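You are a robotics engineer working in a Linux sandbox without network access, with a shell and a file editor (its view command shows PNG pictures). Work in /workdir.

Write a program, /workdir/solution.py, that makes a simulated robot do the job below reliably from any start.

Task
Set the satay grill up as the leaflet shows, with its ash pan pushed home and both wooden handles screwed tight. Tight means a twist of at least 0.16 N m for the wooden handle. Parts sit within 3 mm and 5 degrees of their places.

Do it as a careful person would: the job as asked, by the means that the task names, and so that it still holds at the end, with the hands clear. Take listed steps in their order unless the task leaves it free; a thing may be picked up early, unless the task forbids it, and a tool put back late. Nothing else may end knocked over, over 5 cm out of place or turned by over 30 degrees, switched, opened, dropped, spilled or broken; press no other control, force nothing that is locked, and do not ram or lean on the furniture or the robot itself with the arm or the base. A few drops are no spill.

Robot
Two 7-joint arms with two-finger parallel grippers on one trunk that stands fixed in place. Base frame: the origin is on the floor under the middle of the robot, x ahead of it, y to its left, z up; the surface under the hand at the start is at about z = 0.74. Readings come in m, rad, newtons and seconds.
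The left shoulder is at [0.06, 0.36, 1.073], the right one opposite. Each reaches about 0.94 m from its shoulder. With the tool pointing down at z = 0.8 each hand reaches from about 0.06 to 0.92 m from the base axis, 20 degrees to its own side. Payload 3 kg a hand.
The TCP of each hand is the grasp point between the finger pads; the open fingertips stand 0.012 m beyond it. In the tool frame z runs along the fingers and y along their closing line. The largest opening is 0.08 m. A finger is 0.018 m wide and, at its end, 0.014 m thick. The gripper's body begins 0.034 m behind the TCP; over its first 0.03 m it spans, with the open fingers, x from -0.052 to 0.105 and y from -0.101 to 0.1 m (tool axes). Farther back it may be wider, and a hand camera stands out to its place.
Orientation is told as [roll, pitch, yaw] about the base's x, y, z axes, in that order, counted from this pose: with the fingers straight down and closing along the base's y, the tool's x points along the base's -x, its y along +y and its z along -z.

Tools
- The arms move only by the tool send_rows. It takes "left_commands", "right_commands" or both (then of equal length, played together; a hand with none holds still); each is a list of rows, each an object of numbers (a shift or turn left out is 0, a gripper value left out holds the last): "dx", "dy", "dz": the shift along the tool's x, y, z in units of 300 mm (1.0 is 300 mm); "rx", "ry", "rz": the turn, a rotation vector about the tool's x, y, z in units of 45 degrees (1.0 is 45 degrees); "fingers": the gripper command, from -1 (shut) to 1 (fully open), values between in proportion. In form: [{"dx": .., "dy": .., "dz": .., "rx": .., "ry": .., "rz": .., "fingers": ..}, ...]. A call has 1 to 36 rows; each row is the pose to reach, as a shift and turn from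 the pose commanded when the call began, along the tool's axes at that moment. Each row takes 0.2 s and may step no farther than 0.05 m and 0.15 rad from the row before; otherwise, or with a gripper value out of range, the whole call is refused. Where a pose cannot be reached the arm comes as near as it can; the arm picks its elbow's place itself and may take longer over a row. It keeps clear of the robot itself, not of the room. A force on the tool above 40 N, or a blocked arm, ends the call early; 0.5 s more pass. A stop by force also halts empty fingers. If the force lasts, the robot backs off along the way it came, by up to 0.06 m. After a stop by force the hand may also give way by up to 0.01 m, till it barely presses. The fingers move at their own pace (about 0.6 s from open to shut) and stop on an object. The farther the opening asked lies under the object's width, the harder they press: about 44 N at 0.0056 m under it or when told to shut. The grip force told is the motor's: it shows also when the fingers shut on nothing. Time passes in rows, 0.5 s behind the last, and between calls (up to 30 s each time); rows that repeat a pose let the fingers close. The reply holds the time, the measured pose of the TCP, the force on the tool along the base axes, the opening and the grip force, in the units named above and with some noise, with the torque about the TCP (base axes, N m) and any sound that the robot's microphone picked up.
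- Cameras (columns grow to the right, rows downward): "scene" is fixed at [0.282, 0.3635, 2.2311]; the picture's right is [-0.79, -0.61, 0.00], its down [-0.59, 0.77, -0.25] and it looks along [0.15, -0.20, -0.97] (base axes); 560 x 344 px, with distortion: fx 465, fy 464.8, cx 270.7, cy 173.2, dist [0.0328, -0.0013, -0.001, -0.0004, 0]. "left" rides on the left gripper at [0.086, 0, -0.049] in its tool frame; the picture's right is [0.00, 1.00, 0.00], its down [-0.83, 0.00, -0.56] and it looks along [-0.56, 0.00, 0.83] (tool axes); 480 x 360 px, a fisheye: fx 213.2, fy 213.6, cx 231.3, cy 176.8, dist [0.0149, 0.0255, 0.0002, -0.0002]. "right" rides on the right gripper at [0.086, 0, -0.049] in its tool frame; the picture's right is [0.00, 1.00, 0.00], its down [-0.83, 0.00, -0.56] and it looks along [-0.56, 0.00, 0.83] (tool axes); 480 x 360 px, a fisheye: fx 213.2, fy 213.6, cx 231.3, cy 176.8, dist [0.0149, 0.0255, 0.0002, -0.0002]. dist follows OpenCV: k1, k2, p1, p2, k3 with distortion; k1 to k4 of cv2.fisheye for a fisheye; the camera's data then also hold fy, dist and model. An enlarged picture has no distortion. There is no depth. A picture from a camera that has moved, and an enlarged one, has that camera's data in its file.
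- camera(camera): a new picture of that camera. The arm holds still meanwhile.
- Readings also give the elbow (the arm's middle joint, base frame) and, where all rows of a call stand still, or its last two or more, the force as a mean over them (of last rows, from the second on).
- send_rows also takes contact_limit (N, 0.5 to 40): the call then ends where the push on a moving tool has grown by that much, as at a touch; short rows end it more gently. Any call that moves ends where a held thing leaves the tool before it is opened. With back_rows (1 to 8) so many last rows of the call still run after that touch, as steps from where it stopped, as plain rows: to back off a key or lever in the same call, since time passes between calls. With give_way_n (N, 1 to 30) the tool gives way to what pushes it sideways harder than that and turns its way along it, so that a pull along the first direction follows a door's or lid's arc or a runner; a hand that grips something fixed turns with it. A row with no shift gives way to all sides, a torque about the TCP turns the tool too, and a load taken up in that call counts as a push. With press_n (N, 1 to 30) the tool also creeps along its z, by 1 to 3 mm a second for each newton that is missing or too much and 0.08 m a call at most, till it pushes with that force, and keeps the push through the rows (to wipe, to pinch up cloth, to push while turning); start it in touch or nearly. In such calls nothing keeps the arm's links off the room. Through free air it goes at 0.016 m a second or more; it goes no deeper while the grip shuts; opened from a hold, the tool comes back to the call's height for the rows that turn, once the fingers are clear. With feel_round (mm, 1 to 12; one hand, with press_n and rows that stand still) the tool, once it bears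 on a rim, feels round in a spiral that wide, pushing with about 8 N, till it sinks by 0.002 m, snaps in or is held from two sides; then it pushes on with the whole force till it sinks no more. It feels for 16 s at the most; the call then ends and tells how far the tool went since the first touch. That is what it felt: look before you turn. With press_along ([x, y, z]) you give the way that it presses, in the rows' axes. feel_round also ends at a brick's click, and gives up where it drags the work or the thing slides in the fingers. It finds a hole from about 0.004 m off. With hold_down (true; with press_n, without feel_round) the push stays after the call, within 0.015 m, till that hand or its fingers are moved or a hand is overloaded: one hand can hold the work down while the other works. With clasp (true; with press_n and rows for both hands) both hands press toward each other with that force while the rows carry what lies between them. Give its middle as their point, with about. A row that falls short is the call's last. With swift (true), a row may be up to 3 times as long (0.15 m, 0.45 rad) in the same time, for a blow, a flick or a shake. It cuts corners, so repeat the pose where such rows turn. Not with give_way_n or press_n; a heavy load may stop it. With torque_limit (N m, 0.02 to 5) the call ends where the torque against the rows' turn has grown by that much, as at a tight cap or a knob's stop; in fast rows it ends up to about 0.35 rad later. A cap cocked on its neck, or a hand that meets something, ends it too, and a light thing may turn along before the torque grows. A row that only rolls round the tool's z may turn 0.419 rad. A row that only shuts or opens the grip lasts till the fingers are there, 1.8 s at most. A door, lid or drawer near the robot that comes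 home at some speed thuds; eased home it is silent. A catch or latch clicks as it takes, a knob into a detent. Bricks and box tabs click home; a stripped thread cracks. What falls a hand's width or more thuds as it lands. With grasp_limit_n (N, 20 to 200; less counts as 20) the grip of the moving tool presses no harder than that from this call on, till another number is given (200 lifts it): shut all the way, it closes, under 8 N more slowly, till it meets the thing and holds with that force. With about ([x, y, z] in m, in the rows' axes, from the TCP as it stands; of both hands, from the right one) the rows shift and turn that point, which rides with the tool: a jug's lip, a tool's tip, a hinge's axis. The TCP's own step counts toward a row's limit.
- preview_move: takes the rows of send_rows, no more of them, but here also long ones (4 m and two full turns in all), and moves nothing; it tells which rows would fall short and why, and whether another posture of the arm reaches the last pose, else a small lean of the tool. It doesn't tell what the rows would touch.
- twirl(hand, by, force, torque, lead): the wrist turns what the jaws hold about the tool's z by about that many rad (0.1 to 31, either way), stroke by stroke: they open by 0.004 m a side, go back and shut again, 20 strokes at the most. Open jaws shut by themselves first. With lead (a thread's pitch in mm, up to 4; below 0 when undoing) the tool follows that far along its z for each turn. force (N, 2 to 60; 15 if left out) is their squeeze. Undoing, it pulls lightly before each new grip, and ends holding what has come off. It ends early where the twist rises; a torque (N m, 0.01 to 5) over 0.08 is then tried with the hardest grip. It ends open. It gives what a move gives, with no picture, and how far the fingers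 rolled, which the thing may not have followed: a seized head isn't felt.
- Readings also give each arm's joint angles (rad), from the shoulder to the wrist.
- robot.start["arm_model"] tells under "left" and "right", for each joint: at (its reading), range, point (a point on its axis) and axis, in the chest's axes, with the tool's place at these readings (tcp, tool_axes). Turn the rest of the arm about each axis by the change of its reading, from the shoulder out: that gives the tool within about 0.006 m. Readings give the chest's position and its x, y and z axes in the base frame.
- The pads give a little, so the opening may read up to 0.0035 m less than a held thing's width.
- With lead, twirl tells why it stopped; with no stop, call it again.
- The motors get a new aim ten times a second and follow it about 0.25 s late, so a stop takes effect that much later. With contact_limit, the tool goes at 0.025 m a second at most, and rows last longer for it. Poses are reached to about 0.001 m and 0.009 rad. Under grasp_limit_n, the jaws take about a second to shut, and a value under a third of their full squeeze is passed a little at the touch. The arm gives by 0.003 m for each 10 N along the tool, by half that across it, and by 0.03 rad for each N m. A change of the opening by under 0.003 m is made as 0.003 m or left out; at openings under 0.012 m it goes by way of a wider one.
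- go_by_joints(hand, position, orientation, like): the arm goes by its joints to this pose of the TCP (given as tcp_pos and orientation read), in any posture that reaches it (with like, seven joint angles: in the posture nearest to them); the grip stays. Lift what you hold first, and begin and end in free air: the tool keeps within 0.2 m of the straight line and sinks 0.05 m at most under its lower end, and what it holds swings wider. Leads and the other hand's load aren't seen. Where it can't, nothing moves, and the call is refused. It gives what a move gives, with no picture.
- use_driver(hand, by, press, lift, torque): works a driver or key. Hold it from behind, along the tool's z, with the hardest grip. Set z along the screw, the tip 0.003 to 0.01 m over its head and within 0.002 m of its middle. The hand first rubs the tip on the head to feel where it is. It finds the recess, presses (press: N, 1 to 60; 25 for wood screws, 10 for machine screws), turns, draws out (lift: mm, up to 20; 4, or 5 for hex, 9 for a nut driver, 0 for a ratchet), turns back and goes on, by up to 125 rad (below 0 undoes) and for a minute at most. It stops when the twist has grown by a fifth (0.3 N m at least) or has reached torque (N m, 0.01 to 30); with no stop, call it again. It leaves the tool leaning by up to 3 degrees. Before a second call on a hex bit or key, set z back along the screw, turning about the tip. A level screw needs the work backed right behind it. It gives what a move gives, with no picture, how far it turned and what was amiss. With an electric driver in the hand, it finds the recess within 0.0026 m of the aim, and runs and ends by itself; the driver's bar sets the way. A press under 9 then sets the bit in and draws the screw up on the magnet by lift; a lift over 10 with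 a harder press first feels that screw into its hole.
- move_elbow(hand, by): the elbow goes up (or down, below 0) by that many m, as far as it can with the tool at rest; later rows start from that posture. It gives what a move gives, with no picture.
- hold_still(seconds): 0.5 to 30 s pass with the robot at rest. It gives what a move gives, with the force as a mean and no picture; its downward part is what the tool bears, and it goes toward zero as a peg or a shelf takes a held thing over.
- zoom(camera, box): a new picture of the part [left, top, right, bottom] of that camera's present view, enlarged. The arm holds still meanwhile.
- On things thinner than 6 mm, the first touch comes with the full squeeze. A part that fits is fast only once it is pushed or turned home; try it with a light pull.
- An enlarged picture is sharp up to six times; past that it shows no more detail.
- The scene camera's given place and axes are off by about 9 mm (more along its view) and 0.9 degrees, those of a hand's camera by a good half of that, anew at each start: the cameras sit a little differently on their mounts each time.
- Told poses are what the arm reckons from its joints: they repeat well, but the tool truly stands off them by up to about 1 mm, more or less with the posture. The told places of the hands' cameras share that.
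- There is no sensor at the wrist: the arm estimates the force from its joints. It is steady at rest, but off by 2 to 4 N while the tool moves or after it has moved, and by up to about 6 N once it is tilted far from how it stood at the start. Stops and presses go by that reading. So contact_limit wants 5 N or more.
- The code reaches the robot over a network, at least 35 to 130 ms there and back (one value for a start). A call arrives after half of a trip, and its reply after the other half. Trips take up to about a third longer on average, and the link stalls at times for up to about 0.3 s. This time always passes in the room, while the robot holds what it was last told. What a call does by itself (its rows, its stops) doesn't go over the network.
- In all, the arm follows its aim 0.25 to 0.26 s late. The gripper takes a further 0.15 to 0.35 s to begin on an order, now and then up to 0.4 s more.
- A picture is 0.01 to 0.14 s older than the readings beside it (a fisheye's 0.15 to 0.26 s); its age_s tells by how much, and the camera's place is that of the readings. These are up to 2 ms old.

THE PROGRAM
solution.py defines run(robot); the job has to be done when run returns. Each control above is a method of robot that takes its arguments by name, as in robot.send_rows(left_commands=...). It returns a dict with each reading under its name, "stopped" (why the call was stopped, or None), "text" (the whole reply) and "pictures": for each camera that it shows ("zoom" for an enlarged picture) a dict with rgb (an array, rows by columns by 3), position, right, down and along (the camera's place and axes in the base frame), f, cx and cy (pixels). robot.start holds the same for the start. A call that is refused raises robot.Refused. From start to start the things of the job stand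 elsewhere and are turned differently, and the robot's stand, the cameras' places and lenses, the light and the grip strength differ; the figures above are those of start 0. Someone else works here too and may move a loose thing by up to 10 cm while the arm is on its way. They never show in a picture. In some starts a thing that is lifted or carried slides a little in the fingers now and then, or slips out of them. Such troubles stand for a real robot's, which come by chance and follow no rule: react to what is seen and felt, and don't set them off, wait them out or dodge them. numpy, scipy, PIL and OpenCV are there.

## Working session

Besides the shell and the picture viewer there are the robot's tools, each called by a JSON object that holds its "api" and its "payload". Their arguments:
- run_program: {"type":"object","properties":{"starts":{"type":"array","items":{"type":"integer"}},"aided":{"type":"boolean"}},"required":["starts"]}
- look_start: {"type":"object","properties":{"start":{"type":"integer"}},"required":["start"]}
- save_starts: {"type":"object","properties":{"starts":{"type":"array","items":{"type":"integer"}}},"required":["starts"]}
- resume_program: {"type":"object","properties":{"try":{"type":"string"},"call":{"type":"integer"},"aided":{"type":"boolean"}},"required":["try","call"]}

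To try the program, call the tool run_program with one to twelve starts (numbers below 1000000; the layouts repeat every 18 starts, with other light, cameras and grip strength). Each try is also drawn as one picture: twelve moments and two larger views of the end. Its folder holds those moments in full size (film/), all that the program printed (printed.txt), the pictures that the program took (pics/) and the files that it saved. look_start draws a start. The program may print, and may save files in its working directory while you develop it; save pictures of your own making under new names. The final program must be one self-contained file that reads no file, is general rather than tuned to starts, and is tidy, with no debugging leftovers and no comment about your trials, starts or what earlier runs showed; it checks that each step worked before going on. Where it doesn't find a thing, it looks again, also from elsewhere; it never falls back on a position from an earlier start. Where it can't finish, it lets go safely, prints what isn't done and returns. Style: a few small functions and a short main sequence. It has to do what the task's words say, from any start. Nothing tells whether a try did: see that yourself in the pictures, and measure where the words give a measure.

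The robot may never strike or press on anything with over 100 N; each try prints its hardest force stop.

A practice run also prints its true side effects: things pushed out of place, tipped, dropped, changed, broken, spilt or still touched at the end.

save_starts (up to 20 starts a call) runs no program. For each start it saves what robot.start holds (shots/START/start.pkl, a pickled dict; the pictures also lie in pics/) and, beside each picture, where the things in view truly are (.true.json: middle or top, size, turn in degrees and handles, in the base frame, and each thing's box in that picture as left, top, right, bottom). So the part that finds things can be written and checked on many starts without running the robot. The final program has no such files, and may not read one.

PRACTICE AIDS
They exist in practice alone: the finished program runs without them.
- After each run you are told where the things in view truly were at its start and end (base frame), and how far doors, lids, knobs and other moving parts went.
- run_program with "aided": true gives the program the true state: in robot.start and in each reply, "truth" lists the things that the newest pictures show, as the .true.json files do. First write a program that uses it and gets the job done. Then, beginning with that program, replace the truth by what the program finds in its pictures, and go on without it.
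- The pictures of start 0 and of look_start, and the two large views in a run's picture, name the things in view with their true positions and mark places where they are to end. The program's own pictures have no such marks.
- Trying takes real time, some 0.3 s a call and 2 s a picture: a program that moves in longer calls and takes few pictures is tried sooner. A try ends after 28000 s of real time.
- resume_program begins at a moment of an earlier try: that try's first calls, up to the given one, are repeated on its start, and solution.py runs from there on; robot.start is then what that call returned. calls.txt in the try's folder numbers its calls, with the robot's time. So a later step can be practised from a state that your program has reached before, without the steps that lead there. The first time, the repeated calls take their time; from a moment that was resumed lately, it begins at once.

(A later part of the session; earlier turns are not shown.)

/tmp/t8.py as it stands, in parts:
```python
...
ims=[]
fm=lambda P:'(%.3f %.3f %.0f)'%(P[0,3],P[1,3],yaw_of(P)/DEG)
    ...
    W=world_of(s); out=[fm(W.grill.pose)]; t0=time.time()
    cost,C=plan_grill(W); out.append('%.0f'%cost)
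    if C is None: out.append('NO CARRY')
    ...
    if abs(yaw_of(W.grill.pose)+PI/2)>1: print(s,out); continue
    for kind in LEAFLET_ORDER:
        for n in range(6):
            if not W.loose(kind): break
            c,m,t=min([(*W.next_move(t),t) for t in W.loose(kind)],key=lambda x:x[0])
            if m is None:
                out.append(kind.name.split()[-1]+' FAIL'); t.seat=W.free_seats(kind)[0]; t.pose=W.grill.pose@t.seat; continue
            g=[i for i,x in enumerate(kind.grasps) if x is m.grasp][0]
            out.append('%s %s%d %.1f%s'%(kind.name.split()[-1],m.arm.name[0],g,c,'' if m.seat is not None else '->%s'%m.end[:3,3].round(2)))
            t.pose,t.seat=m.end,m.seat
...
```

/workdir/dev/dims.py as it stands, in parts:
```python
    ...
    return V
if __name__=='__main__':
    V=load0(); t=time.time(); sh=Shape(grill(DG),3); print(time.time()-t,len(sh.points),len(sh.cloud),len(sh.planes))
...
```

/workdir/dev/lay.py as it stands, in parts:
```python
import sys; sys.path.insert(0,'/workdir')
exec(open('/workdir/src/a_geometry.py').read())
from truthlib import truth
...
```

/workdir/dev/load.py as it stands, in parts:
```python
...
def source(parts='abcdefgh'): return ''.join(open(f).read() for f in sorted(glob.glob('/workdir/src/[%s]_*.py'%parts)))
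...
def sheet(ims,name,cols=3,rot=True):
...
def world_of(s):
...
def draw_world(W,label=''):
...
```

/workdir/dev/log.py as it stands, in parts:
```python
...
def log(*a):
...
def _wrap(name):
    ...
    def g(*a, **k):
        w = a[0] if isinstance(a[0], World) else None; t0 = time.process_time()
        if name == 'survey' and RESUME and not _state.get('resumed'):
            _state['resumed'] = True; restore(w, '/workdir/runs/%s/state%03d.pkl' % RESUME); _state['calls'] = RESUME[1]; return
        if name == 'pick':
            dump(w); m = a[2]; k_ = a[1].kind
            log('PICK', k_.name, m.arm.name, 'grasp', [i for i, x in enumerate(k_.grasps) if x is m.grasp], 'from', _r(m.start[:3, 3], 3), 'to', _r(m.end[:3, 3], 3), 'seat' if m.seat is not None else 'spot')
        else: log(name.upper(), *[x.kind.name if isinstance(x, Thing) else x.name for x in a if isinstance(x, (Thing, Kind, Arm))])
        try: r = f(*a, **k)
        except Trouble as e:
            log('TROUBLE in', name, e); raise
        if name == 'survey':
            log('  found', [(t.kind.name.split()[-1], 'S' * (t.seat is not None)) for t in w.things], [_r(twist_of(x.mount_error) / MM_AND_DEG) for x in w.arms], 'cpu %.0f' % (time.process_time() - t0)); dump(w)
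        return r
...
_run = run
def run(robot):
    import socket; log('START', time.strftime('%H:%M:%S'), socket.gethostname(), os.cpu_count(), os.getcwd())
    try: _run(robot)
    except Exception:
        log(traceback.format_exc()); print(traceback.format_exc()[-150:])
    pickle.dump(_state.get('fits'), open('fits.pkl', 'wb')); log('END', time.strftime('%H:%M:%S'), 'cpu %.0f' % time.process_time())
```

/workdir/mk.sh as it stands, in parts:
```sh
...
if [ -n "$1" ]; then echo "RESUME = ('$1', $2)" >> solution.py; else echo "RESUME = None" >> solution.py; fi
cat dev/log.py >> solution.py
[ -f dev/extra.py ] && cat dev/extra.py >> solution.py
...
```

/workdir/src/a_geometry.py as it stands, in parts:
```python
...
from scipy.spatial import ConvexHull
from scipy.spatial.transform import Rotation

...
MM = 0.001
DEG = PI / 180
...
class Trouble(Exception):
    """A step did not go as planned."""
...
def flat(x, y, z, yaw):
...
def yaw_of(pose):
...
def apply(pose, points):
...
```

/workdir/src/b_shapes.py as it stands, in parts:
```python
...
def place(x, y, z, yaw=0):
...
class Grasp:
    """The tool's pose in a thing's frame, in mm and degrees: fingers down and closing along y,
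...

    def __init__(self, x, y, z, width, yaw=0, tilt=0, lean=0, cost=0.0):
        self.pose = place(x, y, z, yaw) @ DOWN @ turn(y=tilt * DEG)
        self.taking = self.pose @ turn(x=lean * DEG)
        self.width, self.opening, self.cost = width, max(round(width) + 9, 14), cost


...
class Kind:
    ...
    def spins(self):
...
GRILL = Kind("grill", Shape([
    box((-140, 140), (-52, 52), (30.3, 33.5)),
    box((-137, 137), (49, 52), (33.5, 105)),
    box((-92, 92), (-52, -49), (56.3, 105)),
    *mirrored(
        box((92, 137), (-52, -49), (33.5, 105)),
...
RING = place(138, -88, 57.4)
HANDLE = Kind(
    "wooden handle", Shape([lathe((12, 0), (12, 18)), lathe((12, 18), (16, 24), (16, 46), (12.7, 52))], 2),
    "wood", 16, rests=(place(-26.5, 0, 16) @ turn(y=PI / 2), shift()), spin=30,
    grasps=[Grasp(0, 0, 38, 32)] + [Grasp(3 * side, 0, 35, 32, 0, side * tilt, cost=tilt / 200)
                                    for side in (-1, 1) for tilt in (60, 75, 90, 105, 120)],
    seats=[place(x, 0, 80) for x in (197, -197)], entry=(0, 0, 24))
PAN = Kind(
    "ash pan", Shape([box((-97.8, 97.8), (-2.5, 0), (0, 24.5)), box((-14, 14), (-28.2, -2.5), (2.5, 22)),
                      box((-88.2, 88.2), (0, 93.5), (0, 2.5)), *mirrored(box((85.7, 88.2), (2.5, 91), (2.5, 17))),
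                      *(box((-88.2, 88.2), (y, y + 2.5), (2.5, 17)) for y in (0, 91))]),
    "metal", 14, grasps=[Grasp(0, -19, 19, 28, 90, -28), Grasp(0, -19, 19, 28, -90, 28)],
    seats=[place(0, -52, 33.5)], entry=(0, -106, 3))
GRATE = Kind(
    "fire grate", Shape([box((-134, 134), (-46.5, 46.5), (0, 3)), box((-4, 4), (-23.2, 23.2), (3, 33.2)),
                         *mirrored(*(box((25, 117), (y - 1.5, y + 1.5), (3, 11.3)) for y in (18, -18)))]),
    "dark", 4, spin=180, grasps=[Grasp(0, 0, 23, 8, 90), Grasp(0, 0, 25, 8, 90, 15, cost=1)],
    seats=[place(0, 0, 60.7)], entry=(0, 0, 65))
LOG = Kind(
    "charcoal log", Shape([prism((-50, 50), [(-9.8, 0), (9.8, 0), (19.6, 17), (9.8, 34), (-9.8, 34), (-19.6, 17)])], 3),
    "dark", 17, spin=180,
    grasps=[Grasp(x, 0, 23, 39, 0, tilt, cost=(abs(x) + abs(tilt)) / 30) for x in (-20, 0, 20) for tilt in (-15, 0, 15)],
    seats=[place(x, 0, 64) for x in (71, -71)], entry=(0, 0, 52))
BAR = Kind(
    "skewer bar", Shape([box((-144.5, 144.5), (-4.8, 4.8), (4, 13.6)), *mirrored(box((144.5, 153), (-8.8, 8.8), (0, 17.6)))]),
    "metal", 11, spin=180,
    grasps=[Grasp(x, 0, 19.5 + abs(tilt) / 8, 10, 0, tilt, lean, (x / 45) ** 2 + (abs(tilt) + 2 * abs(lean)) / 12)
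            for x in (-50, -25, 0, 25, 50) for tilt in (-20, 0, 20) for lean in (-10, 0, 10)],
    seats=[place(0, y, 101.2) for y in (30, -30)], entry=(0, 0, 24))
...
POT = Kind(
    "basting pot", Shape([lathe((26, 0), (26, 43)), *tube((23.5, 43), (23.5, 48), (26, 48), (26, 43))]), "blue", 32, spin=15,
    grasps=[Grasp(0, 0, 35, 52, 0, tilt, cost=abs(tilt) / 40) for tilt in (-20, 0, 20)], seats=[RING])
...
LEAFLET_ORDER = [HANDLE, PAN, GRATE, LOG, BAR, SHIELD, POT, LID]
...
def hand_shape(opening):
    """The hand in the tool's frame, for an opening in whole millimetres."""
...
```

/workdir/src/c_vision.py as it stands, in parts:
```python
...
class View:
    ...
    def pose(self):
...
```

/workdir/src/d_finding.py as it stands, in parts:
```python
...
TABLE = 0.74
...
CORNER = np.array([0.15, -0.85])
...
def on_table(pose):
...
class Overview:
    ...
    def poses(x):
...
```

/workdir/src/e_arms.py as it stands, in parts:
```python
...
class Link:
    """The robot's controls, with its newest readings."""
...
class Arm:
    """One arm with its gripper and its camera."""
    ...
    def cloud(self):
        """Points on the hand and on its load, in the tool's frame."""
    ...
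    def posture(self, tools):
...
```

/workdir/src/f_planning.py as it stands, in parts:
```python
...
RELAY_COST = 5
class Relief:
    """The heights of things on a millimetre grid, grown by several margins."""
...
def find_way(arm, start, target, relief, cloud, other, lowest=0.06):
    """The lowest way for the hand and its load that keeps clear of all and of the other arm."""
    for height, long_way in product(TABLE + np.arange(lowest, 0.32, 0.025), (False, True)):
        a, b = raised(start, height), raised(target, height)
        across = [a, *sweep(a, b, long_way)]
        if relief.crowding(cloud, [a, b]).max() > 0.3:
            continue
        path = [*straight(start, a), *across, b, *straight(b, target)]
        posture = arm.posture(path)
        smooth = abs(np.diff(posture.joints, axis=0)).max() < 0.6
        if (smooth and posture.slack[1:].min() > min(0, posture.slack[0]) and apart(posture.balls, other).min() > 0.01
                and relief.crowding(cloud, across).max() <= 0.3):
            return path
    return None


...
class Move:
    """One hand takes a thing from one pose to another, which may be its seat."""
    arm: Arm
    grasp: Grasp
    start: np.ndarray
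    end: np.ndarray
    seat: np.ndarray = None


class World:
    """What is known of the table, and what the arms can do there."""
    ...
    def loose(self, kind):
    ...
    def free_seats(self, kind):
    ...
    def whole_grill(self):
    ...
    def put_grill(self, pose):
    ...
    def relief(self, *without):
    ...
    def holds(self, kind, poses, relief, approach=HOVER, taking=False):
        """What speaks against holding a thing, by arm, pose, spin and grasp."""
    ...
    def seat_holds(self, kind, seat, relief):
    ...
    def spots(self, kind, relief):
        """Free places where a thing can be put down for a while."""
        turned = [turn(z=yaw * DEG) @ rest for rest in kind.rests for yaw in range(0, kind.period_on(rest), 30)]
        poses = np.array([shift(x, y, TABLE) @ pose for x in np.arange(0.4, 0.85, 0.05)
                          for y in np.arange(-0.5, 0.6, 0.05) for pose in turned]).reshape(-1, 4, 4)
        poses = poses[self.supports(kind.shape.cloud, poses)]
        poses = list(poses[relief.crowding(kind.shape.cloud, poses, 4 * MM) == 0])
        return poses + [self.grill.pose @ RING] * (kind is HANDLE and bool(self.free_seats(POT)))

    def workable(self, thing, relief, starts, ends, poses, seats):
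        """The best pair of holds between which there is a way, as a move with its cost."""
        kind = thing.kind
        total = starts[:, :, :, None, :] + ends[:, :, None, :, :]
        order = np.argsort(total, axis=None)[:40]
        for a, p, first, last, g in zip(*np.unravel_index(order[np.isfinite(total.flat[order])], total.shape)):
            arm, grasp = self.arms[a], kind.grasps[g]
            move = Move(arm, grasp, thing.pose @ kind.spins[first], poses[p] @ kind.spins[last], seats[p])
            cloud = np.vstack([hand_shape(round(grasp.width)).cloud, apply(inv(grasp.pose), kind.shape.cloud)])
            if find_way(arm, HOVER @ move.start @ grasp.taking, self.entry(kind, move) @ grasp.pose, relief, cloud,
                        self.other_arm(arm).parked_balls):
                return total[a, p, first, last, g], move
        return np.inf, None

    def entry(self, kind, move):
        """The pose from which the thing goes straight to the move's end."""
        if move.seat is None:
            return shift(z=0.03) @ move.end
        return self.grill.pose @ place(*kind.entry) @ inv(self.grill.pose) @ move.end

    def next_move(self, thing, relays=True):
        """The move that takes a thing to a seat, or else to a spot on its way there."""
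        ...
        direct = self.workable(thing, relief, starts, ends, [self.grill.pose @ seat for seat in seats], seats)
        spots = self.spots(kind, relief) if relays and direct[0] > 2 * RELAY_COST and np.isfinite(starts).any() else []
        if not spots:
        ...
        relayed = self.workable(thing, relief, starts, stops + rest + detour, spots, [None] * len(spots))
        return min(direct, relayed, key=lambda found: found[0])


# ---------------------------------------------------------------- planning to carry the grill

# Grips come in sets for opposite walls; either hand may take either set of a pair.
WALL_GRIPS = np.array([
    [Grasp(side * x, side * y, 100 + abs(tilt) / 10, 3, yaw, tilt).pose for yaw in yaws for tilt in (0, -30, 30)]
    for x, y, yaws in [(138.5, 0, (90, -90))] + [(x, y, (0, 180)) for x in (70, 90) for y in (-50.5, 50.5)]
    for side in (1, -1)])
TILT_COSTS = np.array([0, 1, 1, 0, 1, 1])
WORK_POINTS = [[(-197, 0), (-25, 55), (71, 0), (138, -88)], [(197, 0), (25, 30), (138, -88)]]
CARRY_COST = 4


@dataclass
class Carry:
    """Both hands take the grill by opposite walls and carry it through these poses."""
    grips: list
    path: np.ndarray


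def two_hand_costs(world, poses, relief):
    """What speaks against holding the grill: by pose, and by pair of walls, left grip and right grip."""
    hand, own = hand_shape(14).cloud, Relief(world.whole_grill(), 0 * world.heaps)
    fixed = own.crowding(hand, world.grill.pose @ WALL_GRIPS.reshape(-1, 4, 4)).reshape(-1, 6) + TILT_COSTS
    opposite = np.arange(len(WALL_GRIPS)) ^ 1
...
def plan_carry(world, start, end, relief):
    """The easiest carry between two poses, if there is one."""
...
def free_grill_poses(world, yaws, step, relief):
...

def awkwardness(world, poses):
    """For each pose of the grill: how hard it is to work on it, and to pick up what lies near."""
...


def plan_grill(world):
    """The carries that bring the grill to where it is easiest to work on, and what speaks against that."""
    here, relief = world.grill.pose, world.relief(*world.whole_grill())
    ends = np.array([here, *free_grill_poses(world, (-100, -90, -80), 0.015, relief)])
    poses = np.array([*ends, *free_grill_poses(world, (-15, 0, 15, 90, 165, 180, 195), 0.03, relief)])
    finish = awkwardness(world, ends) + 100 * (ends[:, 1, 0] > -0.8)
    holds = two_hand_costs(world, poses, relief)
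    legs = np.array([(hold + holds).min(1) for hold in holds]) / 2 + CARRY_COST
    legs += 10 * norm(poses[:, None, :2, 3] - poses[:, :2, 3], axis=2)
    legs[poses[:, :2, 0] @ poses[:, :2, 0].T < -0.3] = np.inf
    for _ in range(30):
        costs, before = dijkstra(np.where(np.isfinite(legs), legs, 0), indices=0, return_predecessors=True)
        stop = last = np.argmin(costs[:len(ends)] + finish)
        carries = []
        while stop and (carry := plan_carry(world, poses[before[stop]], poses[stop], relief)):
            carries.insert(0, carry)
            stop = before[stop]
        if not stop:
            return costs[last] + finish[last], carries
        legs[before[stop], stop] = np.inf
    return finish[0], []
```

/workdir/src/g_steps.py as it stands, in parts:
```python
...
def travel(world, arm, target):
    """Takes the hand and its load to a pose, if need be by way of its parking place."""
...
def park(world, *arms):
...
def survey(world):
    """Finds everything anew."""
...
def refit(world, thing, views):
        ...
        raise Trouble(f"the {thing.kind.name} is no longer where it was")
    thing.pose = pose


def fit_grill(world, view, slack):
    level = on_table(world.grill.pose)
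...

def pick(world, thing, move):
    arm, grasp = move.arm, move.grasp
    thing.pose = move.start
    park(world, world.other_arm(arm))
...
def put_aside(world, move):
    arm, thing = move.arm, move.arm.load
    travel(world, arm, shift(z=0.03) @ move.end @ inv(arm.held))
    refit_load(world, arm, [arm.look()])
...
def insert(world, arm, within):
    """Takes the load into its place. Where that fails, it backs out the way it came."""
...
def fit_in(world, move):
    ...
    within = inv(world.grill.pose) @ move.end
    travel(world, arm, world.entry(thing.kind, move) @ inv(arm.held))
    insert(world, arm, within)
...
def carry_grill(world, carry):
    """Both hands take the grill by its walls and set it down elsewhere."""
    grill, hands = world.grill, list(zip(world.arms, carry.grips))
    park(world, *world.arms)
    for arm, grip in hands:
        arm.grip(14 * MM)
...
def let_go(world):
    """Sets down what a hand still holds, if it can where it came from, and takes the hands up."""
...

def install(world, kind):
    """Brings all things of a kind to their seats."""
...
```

```bash
cd /workdir && python - <<'E'
s=open('src/f_planning.py').read()
def rep(a,b):
    global s
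    assert a in s,a; s=s.replace(a,b)
rep('''WORK_POINTS = [[(-197, 0), (-25, 55), (71, 0), (138, -88)], [(197, 0), (25, 30), (138, -88)]]
CARRY_COST = 4
''','''CARRY_COST, UNWORKABLE = 4, 15
''')
a=s.index("def awkwardness"); b=s.index("def plan_grill")
s=s[:a]+'''def seat_costs(world, poses, kind, seat, relief):
    """For each pose of the grill: what speaks against fitting a thing there, with a plain grasp."""
    tools = np.array([seat @ spin @ grasp.pose for spin in kind.spins for grasp in kind.grasps if not grasp.cost])
    slack = np.max([arm.posture(poses[:, None] @ tools).slack for arm in world.arms], (0, 2))
    crowding = relief.crowding(kind.shape.cloud[::3], poses @ place(*kind.entry) @ seat)
    return (np.where(slack > 0.2, 3 * (1 - slack) ** 2, np.inf) + crowding).clip(max=UNWORKABLE)


def pick_costs(world, poses, thing, relief, grill):
    """For each pose of the grill: what speaks against picking a loose thing up."""
    kind, into = thing.kind, world.grill.pose @ inv(poses)
    costs, best = world.holds(kind, [thing.pose], relief, taking=True).min((0, 1)), np.full(len(poses), 1.0 * UNWORKABLE)
    for spin, grasp in zip(*np.unravel_index(np.argsort(costs, axis=None), costs.shape)):
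        tool, hand = thing.pose @ kind.spins[spin] @ kind.grasps[grasp].taking, hand_shape(kind.grasps[grasp].opening)
        low, worse = hand.cloud[apply(tool, hand.cloud)[:, 2] < TABLE + 0.15][::2], best > costs[spin, grasp]
        best[worse] = np.minimum(best[worse], costs[spin, grasp] + grill.crowding(low, into[worse] @ tool))
    return best + UNWORKABLE * (grill.crowding(kind.shape.cloud[::3], into @ thing.pose, 4 * MM) > 1)


def awkwardness(world, poses):
    """For each pose of the grill: what speaks against doing the rest of the job there."""
    total, grill = np.zeros(len(poses)), Relief(world.whole_grill(), 0 * world.heaps)
    for rank, kind in enumerate(LEAFLET_ORDER):
        later = Relief([thing for other in LEAFLET_ORDER[rank + 1:] for thing in world.loose(other)], world.heaps)
        total += sum(seat_costs(world, poses, kind, seat, later) for seat in world.free_seats(kind))
        total += sum(pick_costs(world, poses, thing, later, grill) for thing in world.loose(kind))
    return total


'''+s[b:]
rep('''    """The lowest way for the hand and its load that keeps clear of all and of the other arm."""
''','''    """The lowest way for the hand and its load that keeps clear of all and of the other arm."""
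    if relief.crowding(cloud, target) == np.inf:
        return None
''')
open('src/f_planning.py','w').write(s)
s=open('/tmp/t8.py').read()
a=s.index("    cost,C=plan_grill"); b=s.index("        for n in range(6)")
s=s[:a]+'''    for kind in LEAFLET_ORDER:
        if kind in (HANDLE,BAR):
            t1=time.time(); cost,C=plan_grill(W); out.append('%.0f %ds'%(cost,time.time()-t1))
            for c in C:
                out.append('CARRY %s %s lift %.0f'%(fm(c.path[-1]),[(g[:3,3]*1000).round().astype(int).tolist() for g in c.grips],(c.path[0][2,3]-TABLE)*1000)); W.put_grill(flat(*c.path[-1][:2,3],TABLE,yaw_of(c.path[-1])))
            if kind is HANDLE: ims.append(draw_world(W,s))
'''+s[b:]
s=s.replace("'->%s'%m.end[:3,3].round(2)","'>'").replace("kind.name.split()[-1],m.arm","kind.name.split()[-1][:3],m.arm")
open('/tmp/t8.py','w').write(s)
E
cat > /tmp/all8.sh <<'E'
cd /workdir; export OMP_NUM_THREADS=1 OPENBLAS_NUM_THREADS=1; python /tmp/t8.py 0 1 2 3 4 5 6 7 8 > /tmp/a1.txt 2>&1 & python /tmp/t8.py 9 10 11 12 13 14 15 16 17 > /tmp/a2.txt 2>&1; wait; cat /tmp/a1.txt /tmp/a2.txt | sed 's/, /,/g; s/ | /|/g' | cut -c1-620
E
bash /tmp/all8.sh
```

```text
0 (0.715 0.101 -90)|19 4s|han r6 8.9>|han r0 0.5|han r2 10.5>|han l0 1.0|pan l1 1.5|gra l0 1.0|log FAIL|log FAIL|16 6s|bar r13 4.4|bar FAIL|shi l7 1.7|pot r1 1.5|lid r1 1.4 19
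1 (0.703 0.057 -91)|16 4s|CARRY (0.695 0.020 -80) [[-90,50,100],[90,-50,100]] lift 15|han l7 8.8>|han r0 0.9|han r8 12.8>|han l0 1.0|pan r1 3.5|gra l0 1.3|log FAIL|log FAIL|3 8s|bar r22 3.9|bar r4 6.1|shi l7 1.7|pot r1 1.5|lid r1 1.4 22
2 (0.821 0.159 -96)|27 4s|CARRY (0.755 0.140 -90) [[-138,0,100],[138,0,103]] lift 15|han r7 8.4>|han l0 1.1|han r1 11.8>|han r0 1.1|pan l1 6.6|gra l0 0.7|log FAIL|log FAIL|12 6s|CARRY (0.740 0.170 -100) [[-90,50,100],[90,-50,100]] lift 15|bar r10 8.2|bar r13 10.2>|bar l22 3.6|shi l7 1.8|pot l1 1.6|lid r1 1.6 21
3 (0.731 0.015 -89)|14 6s|CARRY (0.710 0.035 -80) [[-138,0,100],[138,0,100]] lift 15|han r8 9.7>|han r0 1.0|han r2 9.9>|han l0 1.0|pan r1 3.5|gra l0 0.6|log FAIL|log FAIL|1 9s|bar r22 3.6|bar r13 5.3|shi l7 2.1|pot r1 1.4|lid r1 1.4 26
4 (0.776 0.129 -87)|16 6s|CARRY (0.740 0.155 -90) [[-90,50,100],[90,-50,100]] lift 15|han l6 8.3>|han l0 0.5|han r7 8.8>|han r0 1.1|pan r1 3.7|gra l0 0.7|log FAIL|log FAIL|2 7s|bar l22 5.3|bar l10 7.8|shi l7 1.8|pot r1 1.6|lid r1 1.6 23
5 (0.819 0.041 -97)|36 4s|CARRY (0.710 0.050 -100) [[-138,0,103],[138,0,103]] lift 15|han r7 8.3>|han r0 0.9|han r7 8.5>|han l0 1.0|pan FAIL|gra l0 0.9|log FAIL|log FAIL|5 7s|bar r13 4.7|bar r13 5.8|shi l7 2.3|pot r1 1.8|lid r1 1.6 20
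6 (0.710 0.046 -95)|5 5s|han r6 7.1>|han r0 0.4|han r8 8.7>|han l0 1.0|pan l1 3.5|gra l0 0.6|log FAIL|log FAIL|3 8s|bar r22 3.7|bar l13 5.6|shi l7 2.1|pot r1 1.5|lid r1 1.4 25
7 (0.716 0.123 89)|28 4s|CARRY (0.620 0.050 -165) [[90,-50,100],[-90,50,100]] lift 35|CARRY (0.695 0.110 -100) [[-90,-50,100],[90,50,100]] lift 35|han r8 8.7>|han r0 0.9|han r6 8.3>|han l0 0.9|pan r1 3.6|gra l0 0.6|log FAIL|log FAIL|3 7s|bar r22 4.2|bar l4 6.6|shi l7 1.7|pot r1 1.5|lid r1 1.5 21
8 (0.701 0.167 87)|31 5s|CARRY (0.710 0.050 -15) [[70,50,100],[-70,-50,103]] lift 60|CARRY (0.740 0.155 -100) [[-70,50,103],[70,-50,100]] lift 35|han r7 8.5>|han l0 1.0|han r7 8.7>|han r0 1.1|pan r1 3.7|gra l0 0.6|log FAIL|log FAIL|2 7s|bar l22 4.1|bar r22 9.6>|bar l22 3.6|shi l7 1.9|pot l0 2.5|lid r1 1.5 25
9 (0.662 0.060 -98)|6 6s|han r7 8.2>|han r0 0.8|han r6 10.2>|han l0 0.7|pan r1 3.4|gra l0 0.7|log FAIL|log FAIL|1 7s|bar r22 3.6|bar r22 3.9|shi l7 1.5|pot r1 1.3|lid r1 1.4 22
10 (0.819 0.039 84)|72 2s|CARRY (0.740 0.050 90) [[138,0,103],[-138,0,103]] lift 15|CARRY (0.680 0.050 180) [[70,-50,103],[-70,50,100]] lift 60|CARRY (0.710 0.035 -100) [[-90,-50,100],[90,50,100]] lift 35|han r6 7.5>|han r0 0.5|han r4 15.4>|han r6 8.4>|han l0 1.0|pan l0 3.5|gra l0 1.9|log FAIL|log FAIL|4 5s|bar r22 3.8|bar r13 4.9|shi l7 2.9|pot r0 3.4|lid r1 1.5 13
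11 (0.759 0.107 86)|32 3s|CARRY (0.650 0.050 -180) [[90,-50,100],[-90,50,100]] lift 35|CARRY (0.725 0.110 -90) [[-90,-50,100],[90,50,103]] lift 35|han r6 8.1>|han r0 0.6|han r10 16.4>|han r6 7.2>|han l0 0.7|pan l1 3.6|gra l1 3.3|log FAIL|log FAIL|2 5s|bar r13 5.8|bar l4 9.6|shi l7 1.8|pot r0 2.5|lid r1 1.6 16
12 (0.706 0.174 -91)|3 6s|han r6 7.1>|han r0 0.5|han l6 7.6>|han l0 0.8|pan r0 3.7|gra l0 0.6|log FAIL|log FAIL|2 7s|bar l22 3.7|bar r13 10.5>|bar l22 3.5|shi l7 1.6|pot l1 1.5|lid r1 1.6 26
13 (0.740 0.110 -96)|4 5s|han r6 7.2>|han r0 0.5|han l6 7.4>|han l0 0.5|pan r1 3.7|gra l0 0.7|log FAIL|log FAIL|2 8s|bar l13 4.4|bar r22 9.5>|bar l22 3.6|shi l7 2.7|pot r1 1.5|lid r1 1.5 26
14 (0.707 0.027 -92)|3 5s|han r6 6.8>|han r0 0.4|han r2 10.2>|han l0 1.0|pan r1 3.5|gra l0 0.6|log FAIL|log FAIL|2 9s|bar r22 3.6|bar r13 4.3|shi l7 2.7|pot r1 1.4|lid r1 1.4 26
15 (0.743 0.101 -88)|4 5s|han r6 7.4>|han r0 0.6|han l6 8.6>|han l0 0.5|pan l1 3.6|gra l0 0.6|log FAIL|log FAIL|2 8s|bar l22 4.3|bar r22 9.5>|bar l22 3.6|shi l4 3.0|pot r1 1.5|lid r1 1.5 25
16 (0.665 0.051 -90)|18 6s|han r8 8.8>|han r0 0.9|handle FAIL|pan l0 3.4|gra l0 0.8|log FAIL|log FAIL|1 10s|bar r22 3.9|bar r22 4.0|shi l7 1.7|pot r1 1.5|lid r1 1.4 23
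17 (0.615 0.199 -90)|17 5s|CARRY (0.560 0.170 -90) [[-90,50,100],[90,-50,100]] lift 15|han r8 8.2>|han l0 0.7|han l3 13.4>|han r6 6.6>|han r0 0.4|pan r1 3.6|gra l0 0.4|log FAIL|log FAIL|5 9s|bar r22 3.4|bar l4 9.1|shi l7 1.4|pot r1 1.6|lid r1 1.4 27
```

```bash
cd /workdir && cat > /tmp/p2.py <<'E'
exec(open('/workdir/dev/load.py').read()); exec(source('abcdef'))
np.set_printoptions(suppress=True,linewidth=200,precision=1)
W=world_of(14)
for k in (HANDLE,PAN,GRATE):
    for t in W.loose(k): t.seat=W.free_seats(k)[0]; t.pose=W.grill.pose@t.seat
t=W.loose(LOG)[0]; R=W.relief(t)
print(W.holds(LOG,[t.pose],R,taking=True).min((1,2)))
for seat in LOG.seats: print(W.seat_holds(LOG,seat,R).min((1,2)))
g=LOG.grasps[4]; T=W.grill.pose@LOG.seats[0]@g.pose; c=apply(T,hand_shape(g.opening).cloud); ij=((c[:,:2]-CORNER)/MM).astype(int)
d=(c[:,2]-TABLE)/MM-R.floors[0][ij[:,0],ij[:,1]]; o=np.argsort(d)[:6]; print(d[o],apply(inv(W.grill.pose),c[o])/MM)
E
python /tmp/p2.py
```

```text
[[1.3 0.7 1.2 0.6 0.1 0.6 1.3 0.7 1.2]
 [2.6 3.4 inf 1.  inf inf 3.  3.4 inf]]
[[inf inf inf inf inf inf inf inf inf]
 [inf inf inf inf inf inf inf inf inf]]
[[inf inf inf inf inf inf inf inf inf]
 [inf inf inf inf inf inf inf inf inf]]
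[-1.  -1.  -1.  -1.  -0.2 -0.2] [[ 60.4 -47.2 106. ]
 [ 81.6 -47.3 106. ]
 [ 81.6  47.2 106. ]
 [ 60.4  47.3 106. ]
 [ 64.1  47.8 106.8]
 [ 77.3 -47.8 106.8]]
```

```bash
cd /workdir && python - <<'E'
s=open('src/b_shapes.py').read()
def rep(a,b):
    global s
    assert a in s,a; s=s.replace(a,b)
rep("lean=0, cost=0.0):","lean=0, cost=0.0, play=9):")
rep("max(round(width) + 9, 14)","max(round(width) + play, 14)")
rep("grasps=[Grasp(x, 0, 23, 39, 0, tilt, cost=(abs(x) + abs(tilt)) / 30) for x in (-20, 0, 20) for tilt in (-15, 0, 15)],",
    "grasps=[Grasp(x, 0, 24.5, 39, 0, tilt, cost=(abs(x) + abs(tilt)) / 30, play=6)\n            for x in (-20, 0, 20) for tilt in (-15, 0, 15)],")
open('src/b_shapes.py','w').write(s)
s=open('src/f_planning.py').read()
rep("CARRY_COST, UNWORKABLE = 4, 15","CARRY_COST, UNWORKABLE = 6, 40")
open('src/f_planning.py','w').write(s)
E
bash /tmp/all8.sh
```

```text
0 (0.715 0.101 -90)|44 5s|han r6 8.9>|han r0 0.5|han r2 10.5>|han l0 1.0|pan l1 1.5|gra l0 1.0|log l4 3.5|log l4 3.9|20 7s|CARRY (0.635 0.155 -100) [[-90,50,100],[90,-50,100]] lift 15|bar r22 3.8|bar l3 12.1|shi l7 1.6|pot r1 1.5|lid r1 1.4 24
1 (0.703 0.057 -91)|18 5s|CARRY (0.695 0.020 -80) [[-90,50,100],[90,-50,100]] lift 15|han l7 8.8>|han r0 0.9|han r8 12.8>|han l0 1.0|pan r1 3.5|gra l0 1.3|log l4 3.5|log l4 3.7|3 9s|bar r22 3.9|bar r4 6.1|shi l7 1.7|pot r1 1.5|lid r1 1.4 23
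2 (0.821 0.159 -96)|29 5s|CARRY (0.755 0.140 -90) [[-138,0,100],[138,0,103]] lift 15|han r7 8.4>|han l0 1.1|han r1 11.8>|han r0 1.1|pan l1 6.6|gra l0 0.7|log l4 3.9|log l4 3.7|14 5s|CARRY (0.740 0.170 -100) [[-90,50,100],[90,-50,100]] lift 15|bar r10 8.2|bar r13 10.2>|bar l22 3.6|shi l7 1.8|pot l1 1.6|lid r1 1.6 19
3 (0.731 0.015 -89)|16 5s|CARRY (0.710 0.035 -80) [[-138,0,100],[138,0,100]] lift 15|han r8 9.7>|han r0 1.0|han r2 9.9>|han l0 1.0|pan r1 3.5|gra l0 0.6|log l4 3.4|log l4 3.9|1 8s|bar r22 3.6|bar r13 5.3|shi l7 2.1|pot r1 1.4|lid r1 1.4 21
4 (0.776 0.129 -87)|18 5s|CARRY (0.740 0.155 -90) [[-90,50,100],[90,-50,100]] lift 15|han l6 8.3>|han l0 0.5|han r7 8.8>|han r0 1.1|pan r1 3.7|gra l0 0.7|log l4 3.5|log l4 3.9|2 7s|bar l22 5.3|bar l10 7.8|shi l7 1.8|pot r1 1.6|lid r1 1.6 19
5 (0.819 0.041 -97)|63 3s|CARRY (0.710 0.050 -100) [[-138,0,103],[138,0,103]] lift 15|han r7 8.3>|han r0 0.9|han r7 8.5>|han l0 1.0|pan FAIL|gra l0 0.9|log l4 3.9|log l3 5.6|5 7s|bar r13 4.7|bar r13 5.8|shi l7 2.3|pot r1 1.8|lid r1 1.6 17
6 (0.710 0.046 -95)|5 5s|han r6 7.1>|han r0 0.4|han r8 8.7>|han l0 1.0|pan l1 3.5|gra l0 0.6|log l4 3.8|log l4 3.5|3 8s|bar r22 3.7|bar l13 5.6|shi l7 2.1|pot r1 1.5|lid r1 1.4 21
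7 (0.716 0.123 89)|32 4s|CARRY (0.620 0.050 -165) [[90,-50,100],[-90,50,100]] lift 35|CARRY (0.695 0.110 -100) [[-90,-50,100],[90,50,100]] lift 35|han r8 8.7>|han r0 0.9|han r6 8.3>|han l0 0.9|pan r1 3.6|gra l0 0.6|log l4 3.5|log l3 4.9|3 6s|bar r22 4.2|bar l4 6.6|shi l7 1.7|pot r1 1.5|lid r1 1.5 17
8 (0.701 0.167 87)|35 5s|CARRY (0.710 0.050 -15) [[70,50,100],[-70,-50,103]] lift 60|CARRY (0.740 0.155 -100) [[-70,50,103],[70,-50,100]] lift 35|han r7 8.5>|han l0 1.0|han r7 8.7>|han r0 1.1|pan r1 3.7|gra l0 0.6|log l4 3.5|log l4 3.6|2 5s|bar l22 4.1|bar r22 9.6>|bar l22 3.6|shi l7 1.9|pot l0 2.5|lid r1 1.5 19
9 (0.662 0.060 -98)|6 7s|han r7 8.2>|han r0 0.8|han r6 10.2>|han l0 0.7|pan r1 3.4|gra l0 0.7|log l4 3.7|log l4 3.5|1 8s|bar r22 3.6|bar r22 3.9|shi l7 1.5|pot r1 1.3|lid r1 1.4 24
10 (0.819 0.039 84)|128 2s|CARRY (0.740 0.050 90) [[138,0,103],[-138,0,103]] lift 15|CARRY (0.680 0.050 180) [[70,-50,103],[-70,50,100]] lift 60|CARRY (0.710 0.035 -100) [[-90,-50,100],[90,50,100]] lift 35|han r6 7.5>|han r0 0.5|han r4 15.4>|han r6 8.4>|han l0 1.0|pan l0 3.5|gra l0 1.9|log l4 3.9|log FAIL|4 6s|bar r22 3.8|bar r13 4.9|shi l7 2.9|pot r0 3.4|lid r1 1.5 14
11 (0.759 0.107 86)|36 4s|CARRY (0.650 0.050 -180) [[90,-50,100],[-90,50,100]] lift 35|CARRY (0.725 0.110 -90) [[-90,-50,100],[90,50,103]] lift 35|han r6 8.1>|han r0 0.6|han r10 16.4>|han r6 7.2>|han l0 0.7|pan l1 3.6|gra l1 3.3|log l4 3.8|log l1 5.0|2 6s|bar r13 5.8|bar l4 9.6|shi l7 1.8|pot r0 2.5|lid r1 1.6 17
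12 (0.706 0.174 -91)|3 5s|han r6 7.1>|han r0 0.5|han l6 7.6>|han l0 0.8|pan r0 3.7|gra l0 0.6|log l4 3.4|log l4 3.5|2 7s|bar l22 3.7|bar r13 10.5>|bar l22 3.5|shi l7 1.6|pot l1 1.5|lid r1 1.6 21
13 (0.740 0.110 -96)|4 5s|han r6 7.2>|han r0 0.5|han l6 7.4>|han l0 0.5|pan r1 3.7|gra l0 0.7|log l4 3.5|log l4 3.6|2 7s|bar l13 4.4|bar r22 9.5>|bar l22 3.6|shi l7 2.7|pot r1 1.5|lid r1 1.5 22
14 (0.707 0.027 -92)|3 5s|han r6 6.8>|han r0 0.4|han r2 10.2>|han l0 1.0|pan r1 3.5|gra l0 0.6|log l4 3.5|log l4 3.6|2 8s|bar r22 3.6|bar r13 4.3|shi l7 2.7|pot r1 1.4|lid r1 1.4 21
15 (0.743 0.101 -88)|4 4s|han r6 7.4>|han r0 0.6|han l6 8.6>|han l0 0.5|pan l1 3.6|gra l0 0.6|log l4 3.8|log l4 3.6|2 8s|bar l22 4.3|bar r22 9.5>|bar l22 3.6|shi l4 3.0|pot r1 1.5|lid r1 1.5 22
16 (0.665 0.051 -90)|20 5s|CARRY (0.605 0.035 -90) [[-90,50,100],[90,-50,100]] lift 15|han r8 8.5>|han r0 0.7|han r2 12.8>|han l6 6.8>|han l0 0.3|pan l0 3.3|gra l0 1.0|log l4 3.4|log l0 11.6>|log l4 3.5|6 9s|bar r4 6.2|bar r3 10.3|shi l7 1.6|pot r1 1.4|lid r1 1.3 29
17 (0.615 0.199 -90)|19 4s|CARRY (0.560 0.170 -90) [[-90,50,100],[90,-50,100]] lift 15|han r8 8.2>|han l0 0.7|han l3 13.4>|han r6 6.6>|han r0 0.4|pan r1 3.6|gra l0 0.4|log l4 6.3|log l1 5.7|5 7s|bar r22 3.4|bar l4 9.1|shi l7 1.4|pot r1 1.6|lid r1 1.4 22
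```

```bash
cd /workdir && python - <<'E'
s=open('src/f_planning.py').read()
def rep(a,b):
    global s
    assert a in s,a; s=s.replace(a,b)
rep('''    arm: Arm
    grasp: Grasp
''','''    thing: Thing
    arm: Arm
    grasp: Grasp
''')
rep("move = Move(arm, grasp,","move = Move(thing, arm, grasp,")
rep("self.entry(kind, move)","self.entry(move)")
rep("    def entry(self, kind, move):","    def entry(self, move):")
rep("return self.grill.pose @ place(*kind.entry) @ inv(self.grill.pose) @ move.end","return self.grill.pose @ place(*move.thing.kind.entry) @ inv(self.grill.pose) @ move.end")
rep("    def next_move(self, thing, relays=True):","    def next_move(self, thing):")
rep("if relays and direct[0]","if direct[0]")
rep('''        poses = list(poses[relief.crowding(kind.shape.cloud, poses, 4 * MM) == 0])
        return poses + [self.grill.pose @ RING] * (kind is HANDLE and bool(self.free_seats(POT)))
''','''        return list(poses[relief.crowding(kind.shape.cloud, poses, 4 * MM) == 0])
''')
rep('''        spots = self.spots(kind, relief) if direct[0] > 2 * RELAY_COST and np.isfinite(starts).any() else []
        if not spots:
            return direct
''','''        if direct[0] < 2 * RELAY_COST or not np.isfinite(starts).any():
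            return direct
        spots = self.spots(kind, relief) + [self.grill.pose @ RING] * (kind is HANDLE and bool(self.free_seats(POT)))
        if not spots:
            return direct
''')
rep('''        return min(direct, relayed, key=lambda found: found[0])
''','''        return min(direct, relayed, key=lambda found: found[0])

    def move_away(self, things, points):
        """A move that takes the first of the things that can be moved well away from the points."""
        for thing in things:
            kind, relief = thing.kind, self.relief(thing)
            spots = [spot for spot in self.spots(kind, relief) if norm(points - spot[:3, 3], axis=1).min() > 0.1 + kind.shape.radius]
            if spots:
                starts = self.holds(kind, [thing.pose], relief, taking=True)
                move = self.workable(thing, relief, starts, self.holds(kind, spots, relief), spots, [None] * len(spots))[1]
                if move:
                    return move
        return None

    def plan_move(self, kind):
        """The best move toward a seat for a thing of that kind, or else one that makes room for it."""
        move = min(map(self.next_move, self.loose(kind)), key=lambda found: found[0])[1]
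        if move:
            return move
        entries = [self.grill.pose @ place(*kind.entry) @ seat for seat in self.free_seats(kind)]
        room = apply(np.array([self.loose(kind)[0].pose, *entries]), kind.shape.cloud).reshape(-1, 3)
        gaps = {other: cdist(apply(other.pose, other.kind.shape.cloud[::5]), room).min()
                for later in LEAFLET_ORDER for other in self.loose(later) if other is not self.loose(kind)[0]}
        return self.move_away(sorted((other for other in gaps if gaps[other] < 0.1), key=gaps.get),
                              np.vstack([room, apply(self.grill.pose, GRILL.shape.cloud)]))
''')
a=s.index("def awkwardness"); b=s.index("def plan_grill")
s=s[:a]+'''def awkwardness(world, poses):
    """For each pose of the grill: what speaks against the free seats, and against each loose thing."""
    seats, picks, grill = np.zeros(len(poses)), {}, Relief(world.whole_grill(), 0 * world.heaps)
    for rank, kind in enumerate(LEAFLET_ORDER):
        later = Relief([thing for other in LEAFLET_ORDER[rank + 1:] for thing in world.loose(other)], world.heaps)
        seats += sum(seat_costs(world, poses, kind, seat, later) for seat in world.free_seats(kind))
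        picks.update({thing: pick_costs(world, poses, thing, later, grill) for thing in world.loose(kind)})
    return seats, picks


'''+s[b:]
a=s.index("def plan_grill")
s=s[:a]+'''def plan_grill(world):
    """The carries that bring the grill to where it is easiest to work on, and the things that it would hem in there."""
    here, relief = world.grill.pose, world.relief(*world.whole_grill())
    ends = np.array([here, *free_grill_poses(world, (-100, -90, -80), 0.015, relief)])
    poses = np.array([*ends, *free_grill_poses(world, (-15, 0, 15, 90, 165, 180, 195), 0.03, relief)])
    seats, picks = awkwardness(world, ends)
    finish = seats + sum(picks.values()) + 5 * UNWORKABLE * (ends[:, 1, 0] > -0.8)
    if finish[0] < finish.min() + CARRY_COST:
        return [], []
    holds = two_hand_costs(world, poses, relief)
    legs = np.array([(hold + holds).min(1) for hold in holds]) / 2 + CARRY_COST
    legs += 10 * norm(poses[:, None, :2, 3] - poses[:, :2, 3], axis=2)
    legs[poses[:, :2, 0] @ poses[:, :2, 0].T < -0.3] = np.inf
    for _ in range(30):
        costs, before = dijkstra(np.where(np.isfinite(legs), legs, 0), indices=0, return_predecessors=True)
        stop = last = np.argmin(costs[:len(ends)] + finish)
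        carries = []
        while stop and (carry := plan_carry(world, poses[before[stop]], poses[stop], relief)):
            carries.insert(0, carry)
            stop = before[stop]
        if not stop:
            return carries, [thing for thing, cost in picks.items() if cost[last] >= UNWORKABLE > cost[0]]
        legs[before[stop], stop] = np.inf
    return [], []
'''
open('src/f_planning.py','w').write(s)

s=open('src/a_geometry.py').read()
rep("from scipy.spatial.transform","from scipy.spatial.distance import cdist\nfrom scipy.spatial.transform")
open('src/a_geometry.py','w').write(s)

s=open('src/g_steps.py').read()
rep('''def pick(world, thing, move):
    arm, grasp = move.arm, move.grasp
''','''def pick(world, move):
    thing, arm, grasp = move.thing, move.arm, move.grasp
''')
rep("arm, thing = move.arm, move.arm.load\n    travel(world, arm, shift","arm, thing = move.arm, move.thing\n    travel(world, arm, shift")
rep("arm, thing = move.arm, move.arm.load\n    within","arm, thing = move.arm, move.thing\n    within")
rep("world.entry(thing.kind, move)","world.entry(move)")
rep('''    thing.pose = pose


def fit_grill''','''    if thing is world.grill:
        world.put_grill(pose)
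    else:
        thing.pose = pose


def fit_grill''')
rep('''    grill, hands = world.grill, list(zip(world.arms, carry.grips))
''','''    grill, hands = world.grill, list(zip(world.arms, carry.grips))
    world.put_grill(on_table(grill.pose))
''')
a=s.index("def install")
s=s[:a]+'''def perform(world, move):
    pick(world, move)
    (put_aside if move.seat is None else fit_in)(world, move)


def bring_grill_near(world):
    """Carries the grill to where the hands can work on it, after clearing away what it would hem in."""
    for _ in range(5):
        carries, hemmed_in = plan_grill(world)
        way = [apply(pose, GRILL.shape.cloud[::10]) for carry in carries for pose in carry.path]
        move = hemmed_in and world.move_away(hemmed_in, np.vstack(way))
        if not move:
            break
        perform(world, move)
    for carry in carries:
        carry_grill(world, carry)


def install(world, kind):
    """Brings all things of a kind to their seats."""
    for _ in range(10):
        if not world.free_seats(kind):
            return
        if not world.loose(kind):
            raise Trouble(f"a {kind.name} was not found")
        move = world.plan_move(kind)
        if move is None:
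            break
        perform(world, move)
    raise Trouble(f"no way was found to fit the {kind.name}")
'''
open('src/g_steps.py','w').write(s)
open('src/h_main.py','w').write('''

def run(robot):
    link = Link(robot)
    world = World([Arm(link, "left", 1), Arm(link, "right", -1)])
    for attempt in range(4):
        try:
            survey(world)
            bring_grill_near(world)
            for kind in LEAFLET_ORDER:
                if kind is BAR:
                    bring_grill_near(world)
                install(world, kind)
            park(world, *world.arms)
            return
        except Trouble as trouble:
            print(trouble)
            let_go(world)
''')
s=open('dev/log.py').read()
rep("m = a[2]; k_ = a[1].kind","m = a[1]; k_ = m.thing.kind")
open('dev/log.py','w').write(s)
E
cat > /tmp/t8.py <<'E'
exec(open('/workdir/dev/load.py').read()); exec(source('abcdefg'))
fm=lambda P:'(%.2f %.2f %.0f)'%(P[0,3],P[1,3],yaw_of(P)/DEG)
def perform(W,m):
    t=m.thing; g=[i for i,x in enumerate(t.kind.grasps) if x is m.grasp][0]
    out.append('%s %s%d%s'%(t.kind.name.split()[-1][:3],m.arm.name[0],g,'' if m.seat is not None else '>%.2f,%.2f'%tuple(m.end[:2,3]))); t.pose,t.seat=m.end,m.seat
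def carry_grill(W,c):
    out.append('CARRY %s %s %.0f'%(fm(c.path[-1]),(c.grips[0][:3,3]*1000).round().astype(int).tolist(),(c.path[0][2,3]-TABLE)*1000)); W.put_grill(on_table(c.path[-1]))
def rehearse(W):
    bring_grill_near(W); im=draw_world(W,s)
    for kind in LEAFLET_ORDER:
        if kind is BAR: bring_grill_near(W)
        try: install(W,kind)
        except Trouble as e:
            out.append(kind.name+' FAIL')
            for t in W.loose(kind): t.seat=W.free_seats(kind)[0]; t.pose=W.grill.pose@t.seat
    return im
if __name__=='__main__':
  ims=[]
  for s in map(int,sys.argv[1:]):
    W=world_of(s); out=[fm(W.grill.pose)]; t0=time.time(); ims.append(rehearse(W))
    print(s,' | '.join(out),round(time.time()-t0),flush=True)
  sheet(ims,'pics/w%s.png'%sys.argv[1],3,False)
E
bash /tmp/all8.sh
```

```text
0 (0.71 0.10 -90)|han r6>0.50,-0.35|han r0|han r2>0.63,-0.04|han l0|pan l1|gra l0|log l4|log l4|CARRY (0.64 0.15 -100) [-90,50,100] 15|bar r22|bar l3|shi l7|pot r1|lid r1 19
1 (0.70 0.06 -91)|CARRY (0.70 0.02 -80) [-90,50,100] 15|han l7>0.63,-0.13|han r0|han r8>0.63,-0.13|han l0|pan r1|gra l0|log l4|log l4|bar r22|bar r4|shi l7|pot r1|lid r1 14
2 (0.82 0.16 -96)|CARRY (0.76 0.14 -90) [-138,0,100] 15|han r7>0.67,0.00|han l0|han r1>0.67,0.00|han r0|pan l1|gra l0|log l4|log l4|CARRY (0.74 0.17 -100) [-90,50,100] 15|bar r10|bar r13>0.50,0.15|bar l22|shi l7|pot l1|lid r1 18
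3 (0.73 0.02 -89)|CARRY (0.71 0.04 -80) [-138,0,100] 15|han r8>0.65,-0.12|han r0|han r2>0.65,-0.12|han l0|pan r1|gra l0|log l4|log l4|bar r22|bar r13|shi l7|pot r1|lid r1 14
4 (0.78 0.13 -87)|CARRY (0.74 0.15 -90) [-90,50,100] 15|han l6>0.50,0.50|han l0|han r7>0.65,0.02|han r0|pan r1|gra l0|log l4|log l4|bar l22|bar l10|shi l7|pot r1|lid r1 14
5 (0.82 0.04 -97)|CARRY (0.71 0.05 -100) [-138,0,103] 15|han r7>0.60,-0.07|han r0|han r7>0.60,-0.07|han l0|log l3>0.55,0.50|log r4>0.55,-0.35|pot r1>0.55,-0.45|ash pan FAIL|gra l0|log l4|log r4|bar r13|bar r13|shi l7|pot r1|lid r1 13
6 (0.71 0.05 -95)|han r6>0.45,-0.50|han r0|han r8>0.61,-0.08|han l0|pan l1|gra l0|log l4|log l4|bar r22|bar l13|shi l7|pot r1|lid r1 12
7 (0.72 0.12 89)|CARRY (0.62 0.05 -165) [90,-50,100] 35|CARRY (0.70 0.11 -100) [-90,-50,100] 35|han r8>0.58,-0.01|han r0|han r6>0.58,-0.01|han l0|pan r1|gra l0|log l4|log l3|bar r22|bar l4|shi l7|pot r1|lid r1 13
8 (0.70 0.17 87)|CARRY (0.71 0.05 -15) [70,50,100] 60|CARRY (0.74 0.15 -100) [-70,50,103] 35|han r7>0.63,0.03|han l0|han r7>0.63,0.03|han r0|pan r1|gra l0|log l4|log l4|bar l22|bar r22>0.45,0.05|bar l22|shi l7|pot l0|lid r1 15
9 (0.66 0.06 -98)|han r7>0.56,-0.07|han r0|han r6>0.40,-0.30|han l0|pan r1|gra l0|log l4|log l4|bar r22|bar r22|shi l7|pot r1|lid r1 12
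10 (0.82 0.04 84)|pan r1>0.70,-0.50|log l4>0.60,0.55|CARRY (0.68 0.08 -0) [138,0,103] 15|CARRY (0.70 0.05 -100) [-90,50,103] 60|han r6>0.60,-0.50|han r0|han r4>0.60,-0.47|han r6>0.58,-0.07|han l0|pan r1|gra l1|log l4|log l4|bar r22|bar r13|shi l7|pot r0|lid r1 20
11 (0.76 0.11 86)|CARRY (0.65 0.05 -180) [90,-50,100] 35|CARRY (0.73 0.11 -90) [-90,-50,100] 35|han r6>0.55,-0.30|han r0|han r10>0.56,-0.33|han r6>0.55,-0.10|han l0|pan l1|gra l1|log l4|log l1|bar r13|bar l4|shi l7|pot r0|lid r1 12
12 (0.71 0.17 -91)|han r6>0.45,-0.35|han r0|han l6>0.55,-0.20|han l0|pan r0|gra l0|log l4|log l4|bar l22|bar r13>0.50,0.15|bar l22|shi l7|pot l1|lid r1 13
13 (0.74 0.11 -96)|han r6>0.50,-0.40|han r0|han l6>0.50,0.50|han l0|pan r1|gra l0|log l4|log l4|bar l13|bar r22>0.45,0.05|bar l22|shi l7|pot r1|lid r1 13
14 (0.71 0.03 -92)|han r6>0.45,-0.40|han r0|han r2>0.61,-0.11|han l0|pan r1|gra l0|log l4|log l4|bar r22|bar r13|shi l7|pot r1|lid r1 11
15 (0.74 0.10 -88)|han r6>0.55,-0.25|han r0|han l6>0.50,0.50|han l0|pan l1|gra l0|log l4|log l4|bar l22|bar r22>0.45,0.10|bar l22|shi l4|pot r1|lid r1 13
16 (0.67 0.05 -90)|CARRY (0.61 0.04 -90) [-90,50,100] 15|han r8>0.52,-0.10|han r0|han r2>0.48,-0.15|han l6>0.45,0.45|han l0|pan l0|gra l0|log l4|log l0>0.45,0.20|log l4|bar r4|bar r3|shi l7|pot r1|lid r1 21
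17 (0.62 0.20 -90)|CARRY (0.56 0.17 -90) [-90,50,100] 15|han r8>0.47,0.03|han l0|han l3>0.45,-0.12|han r6>0.45,-0.10|han r0|pan r1|gra l0|log l4|log l1|bar r22|bar l4|shi l7|pot r1|lid r1 18
```

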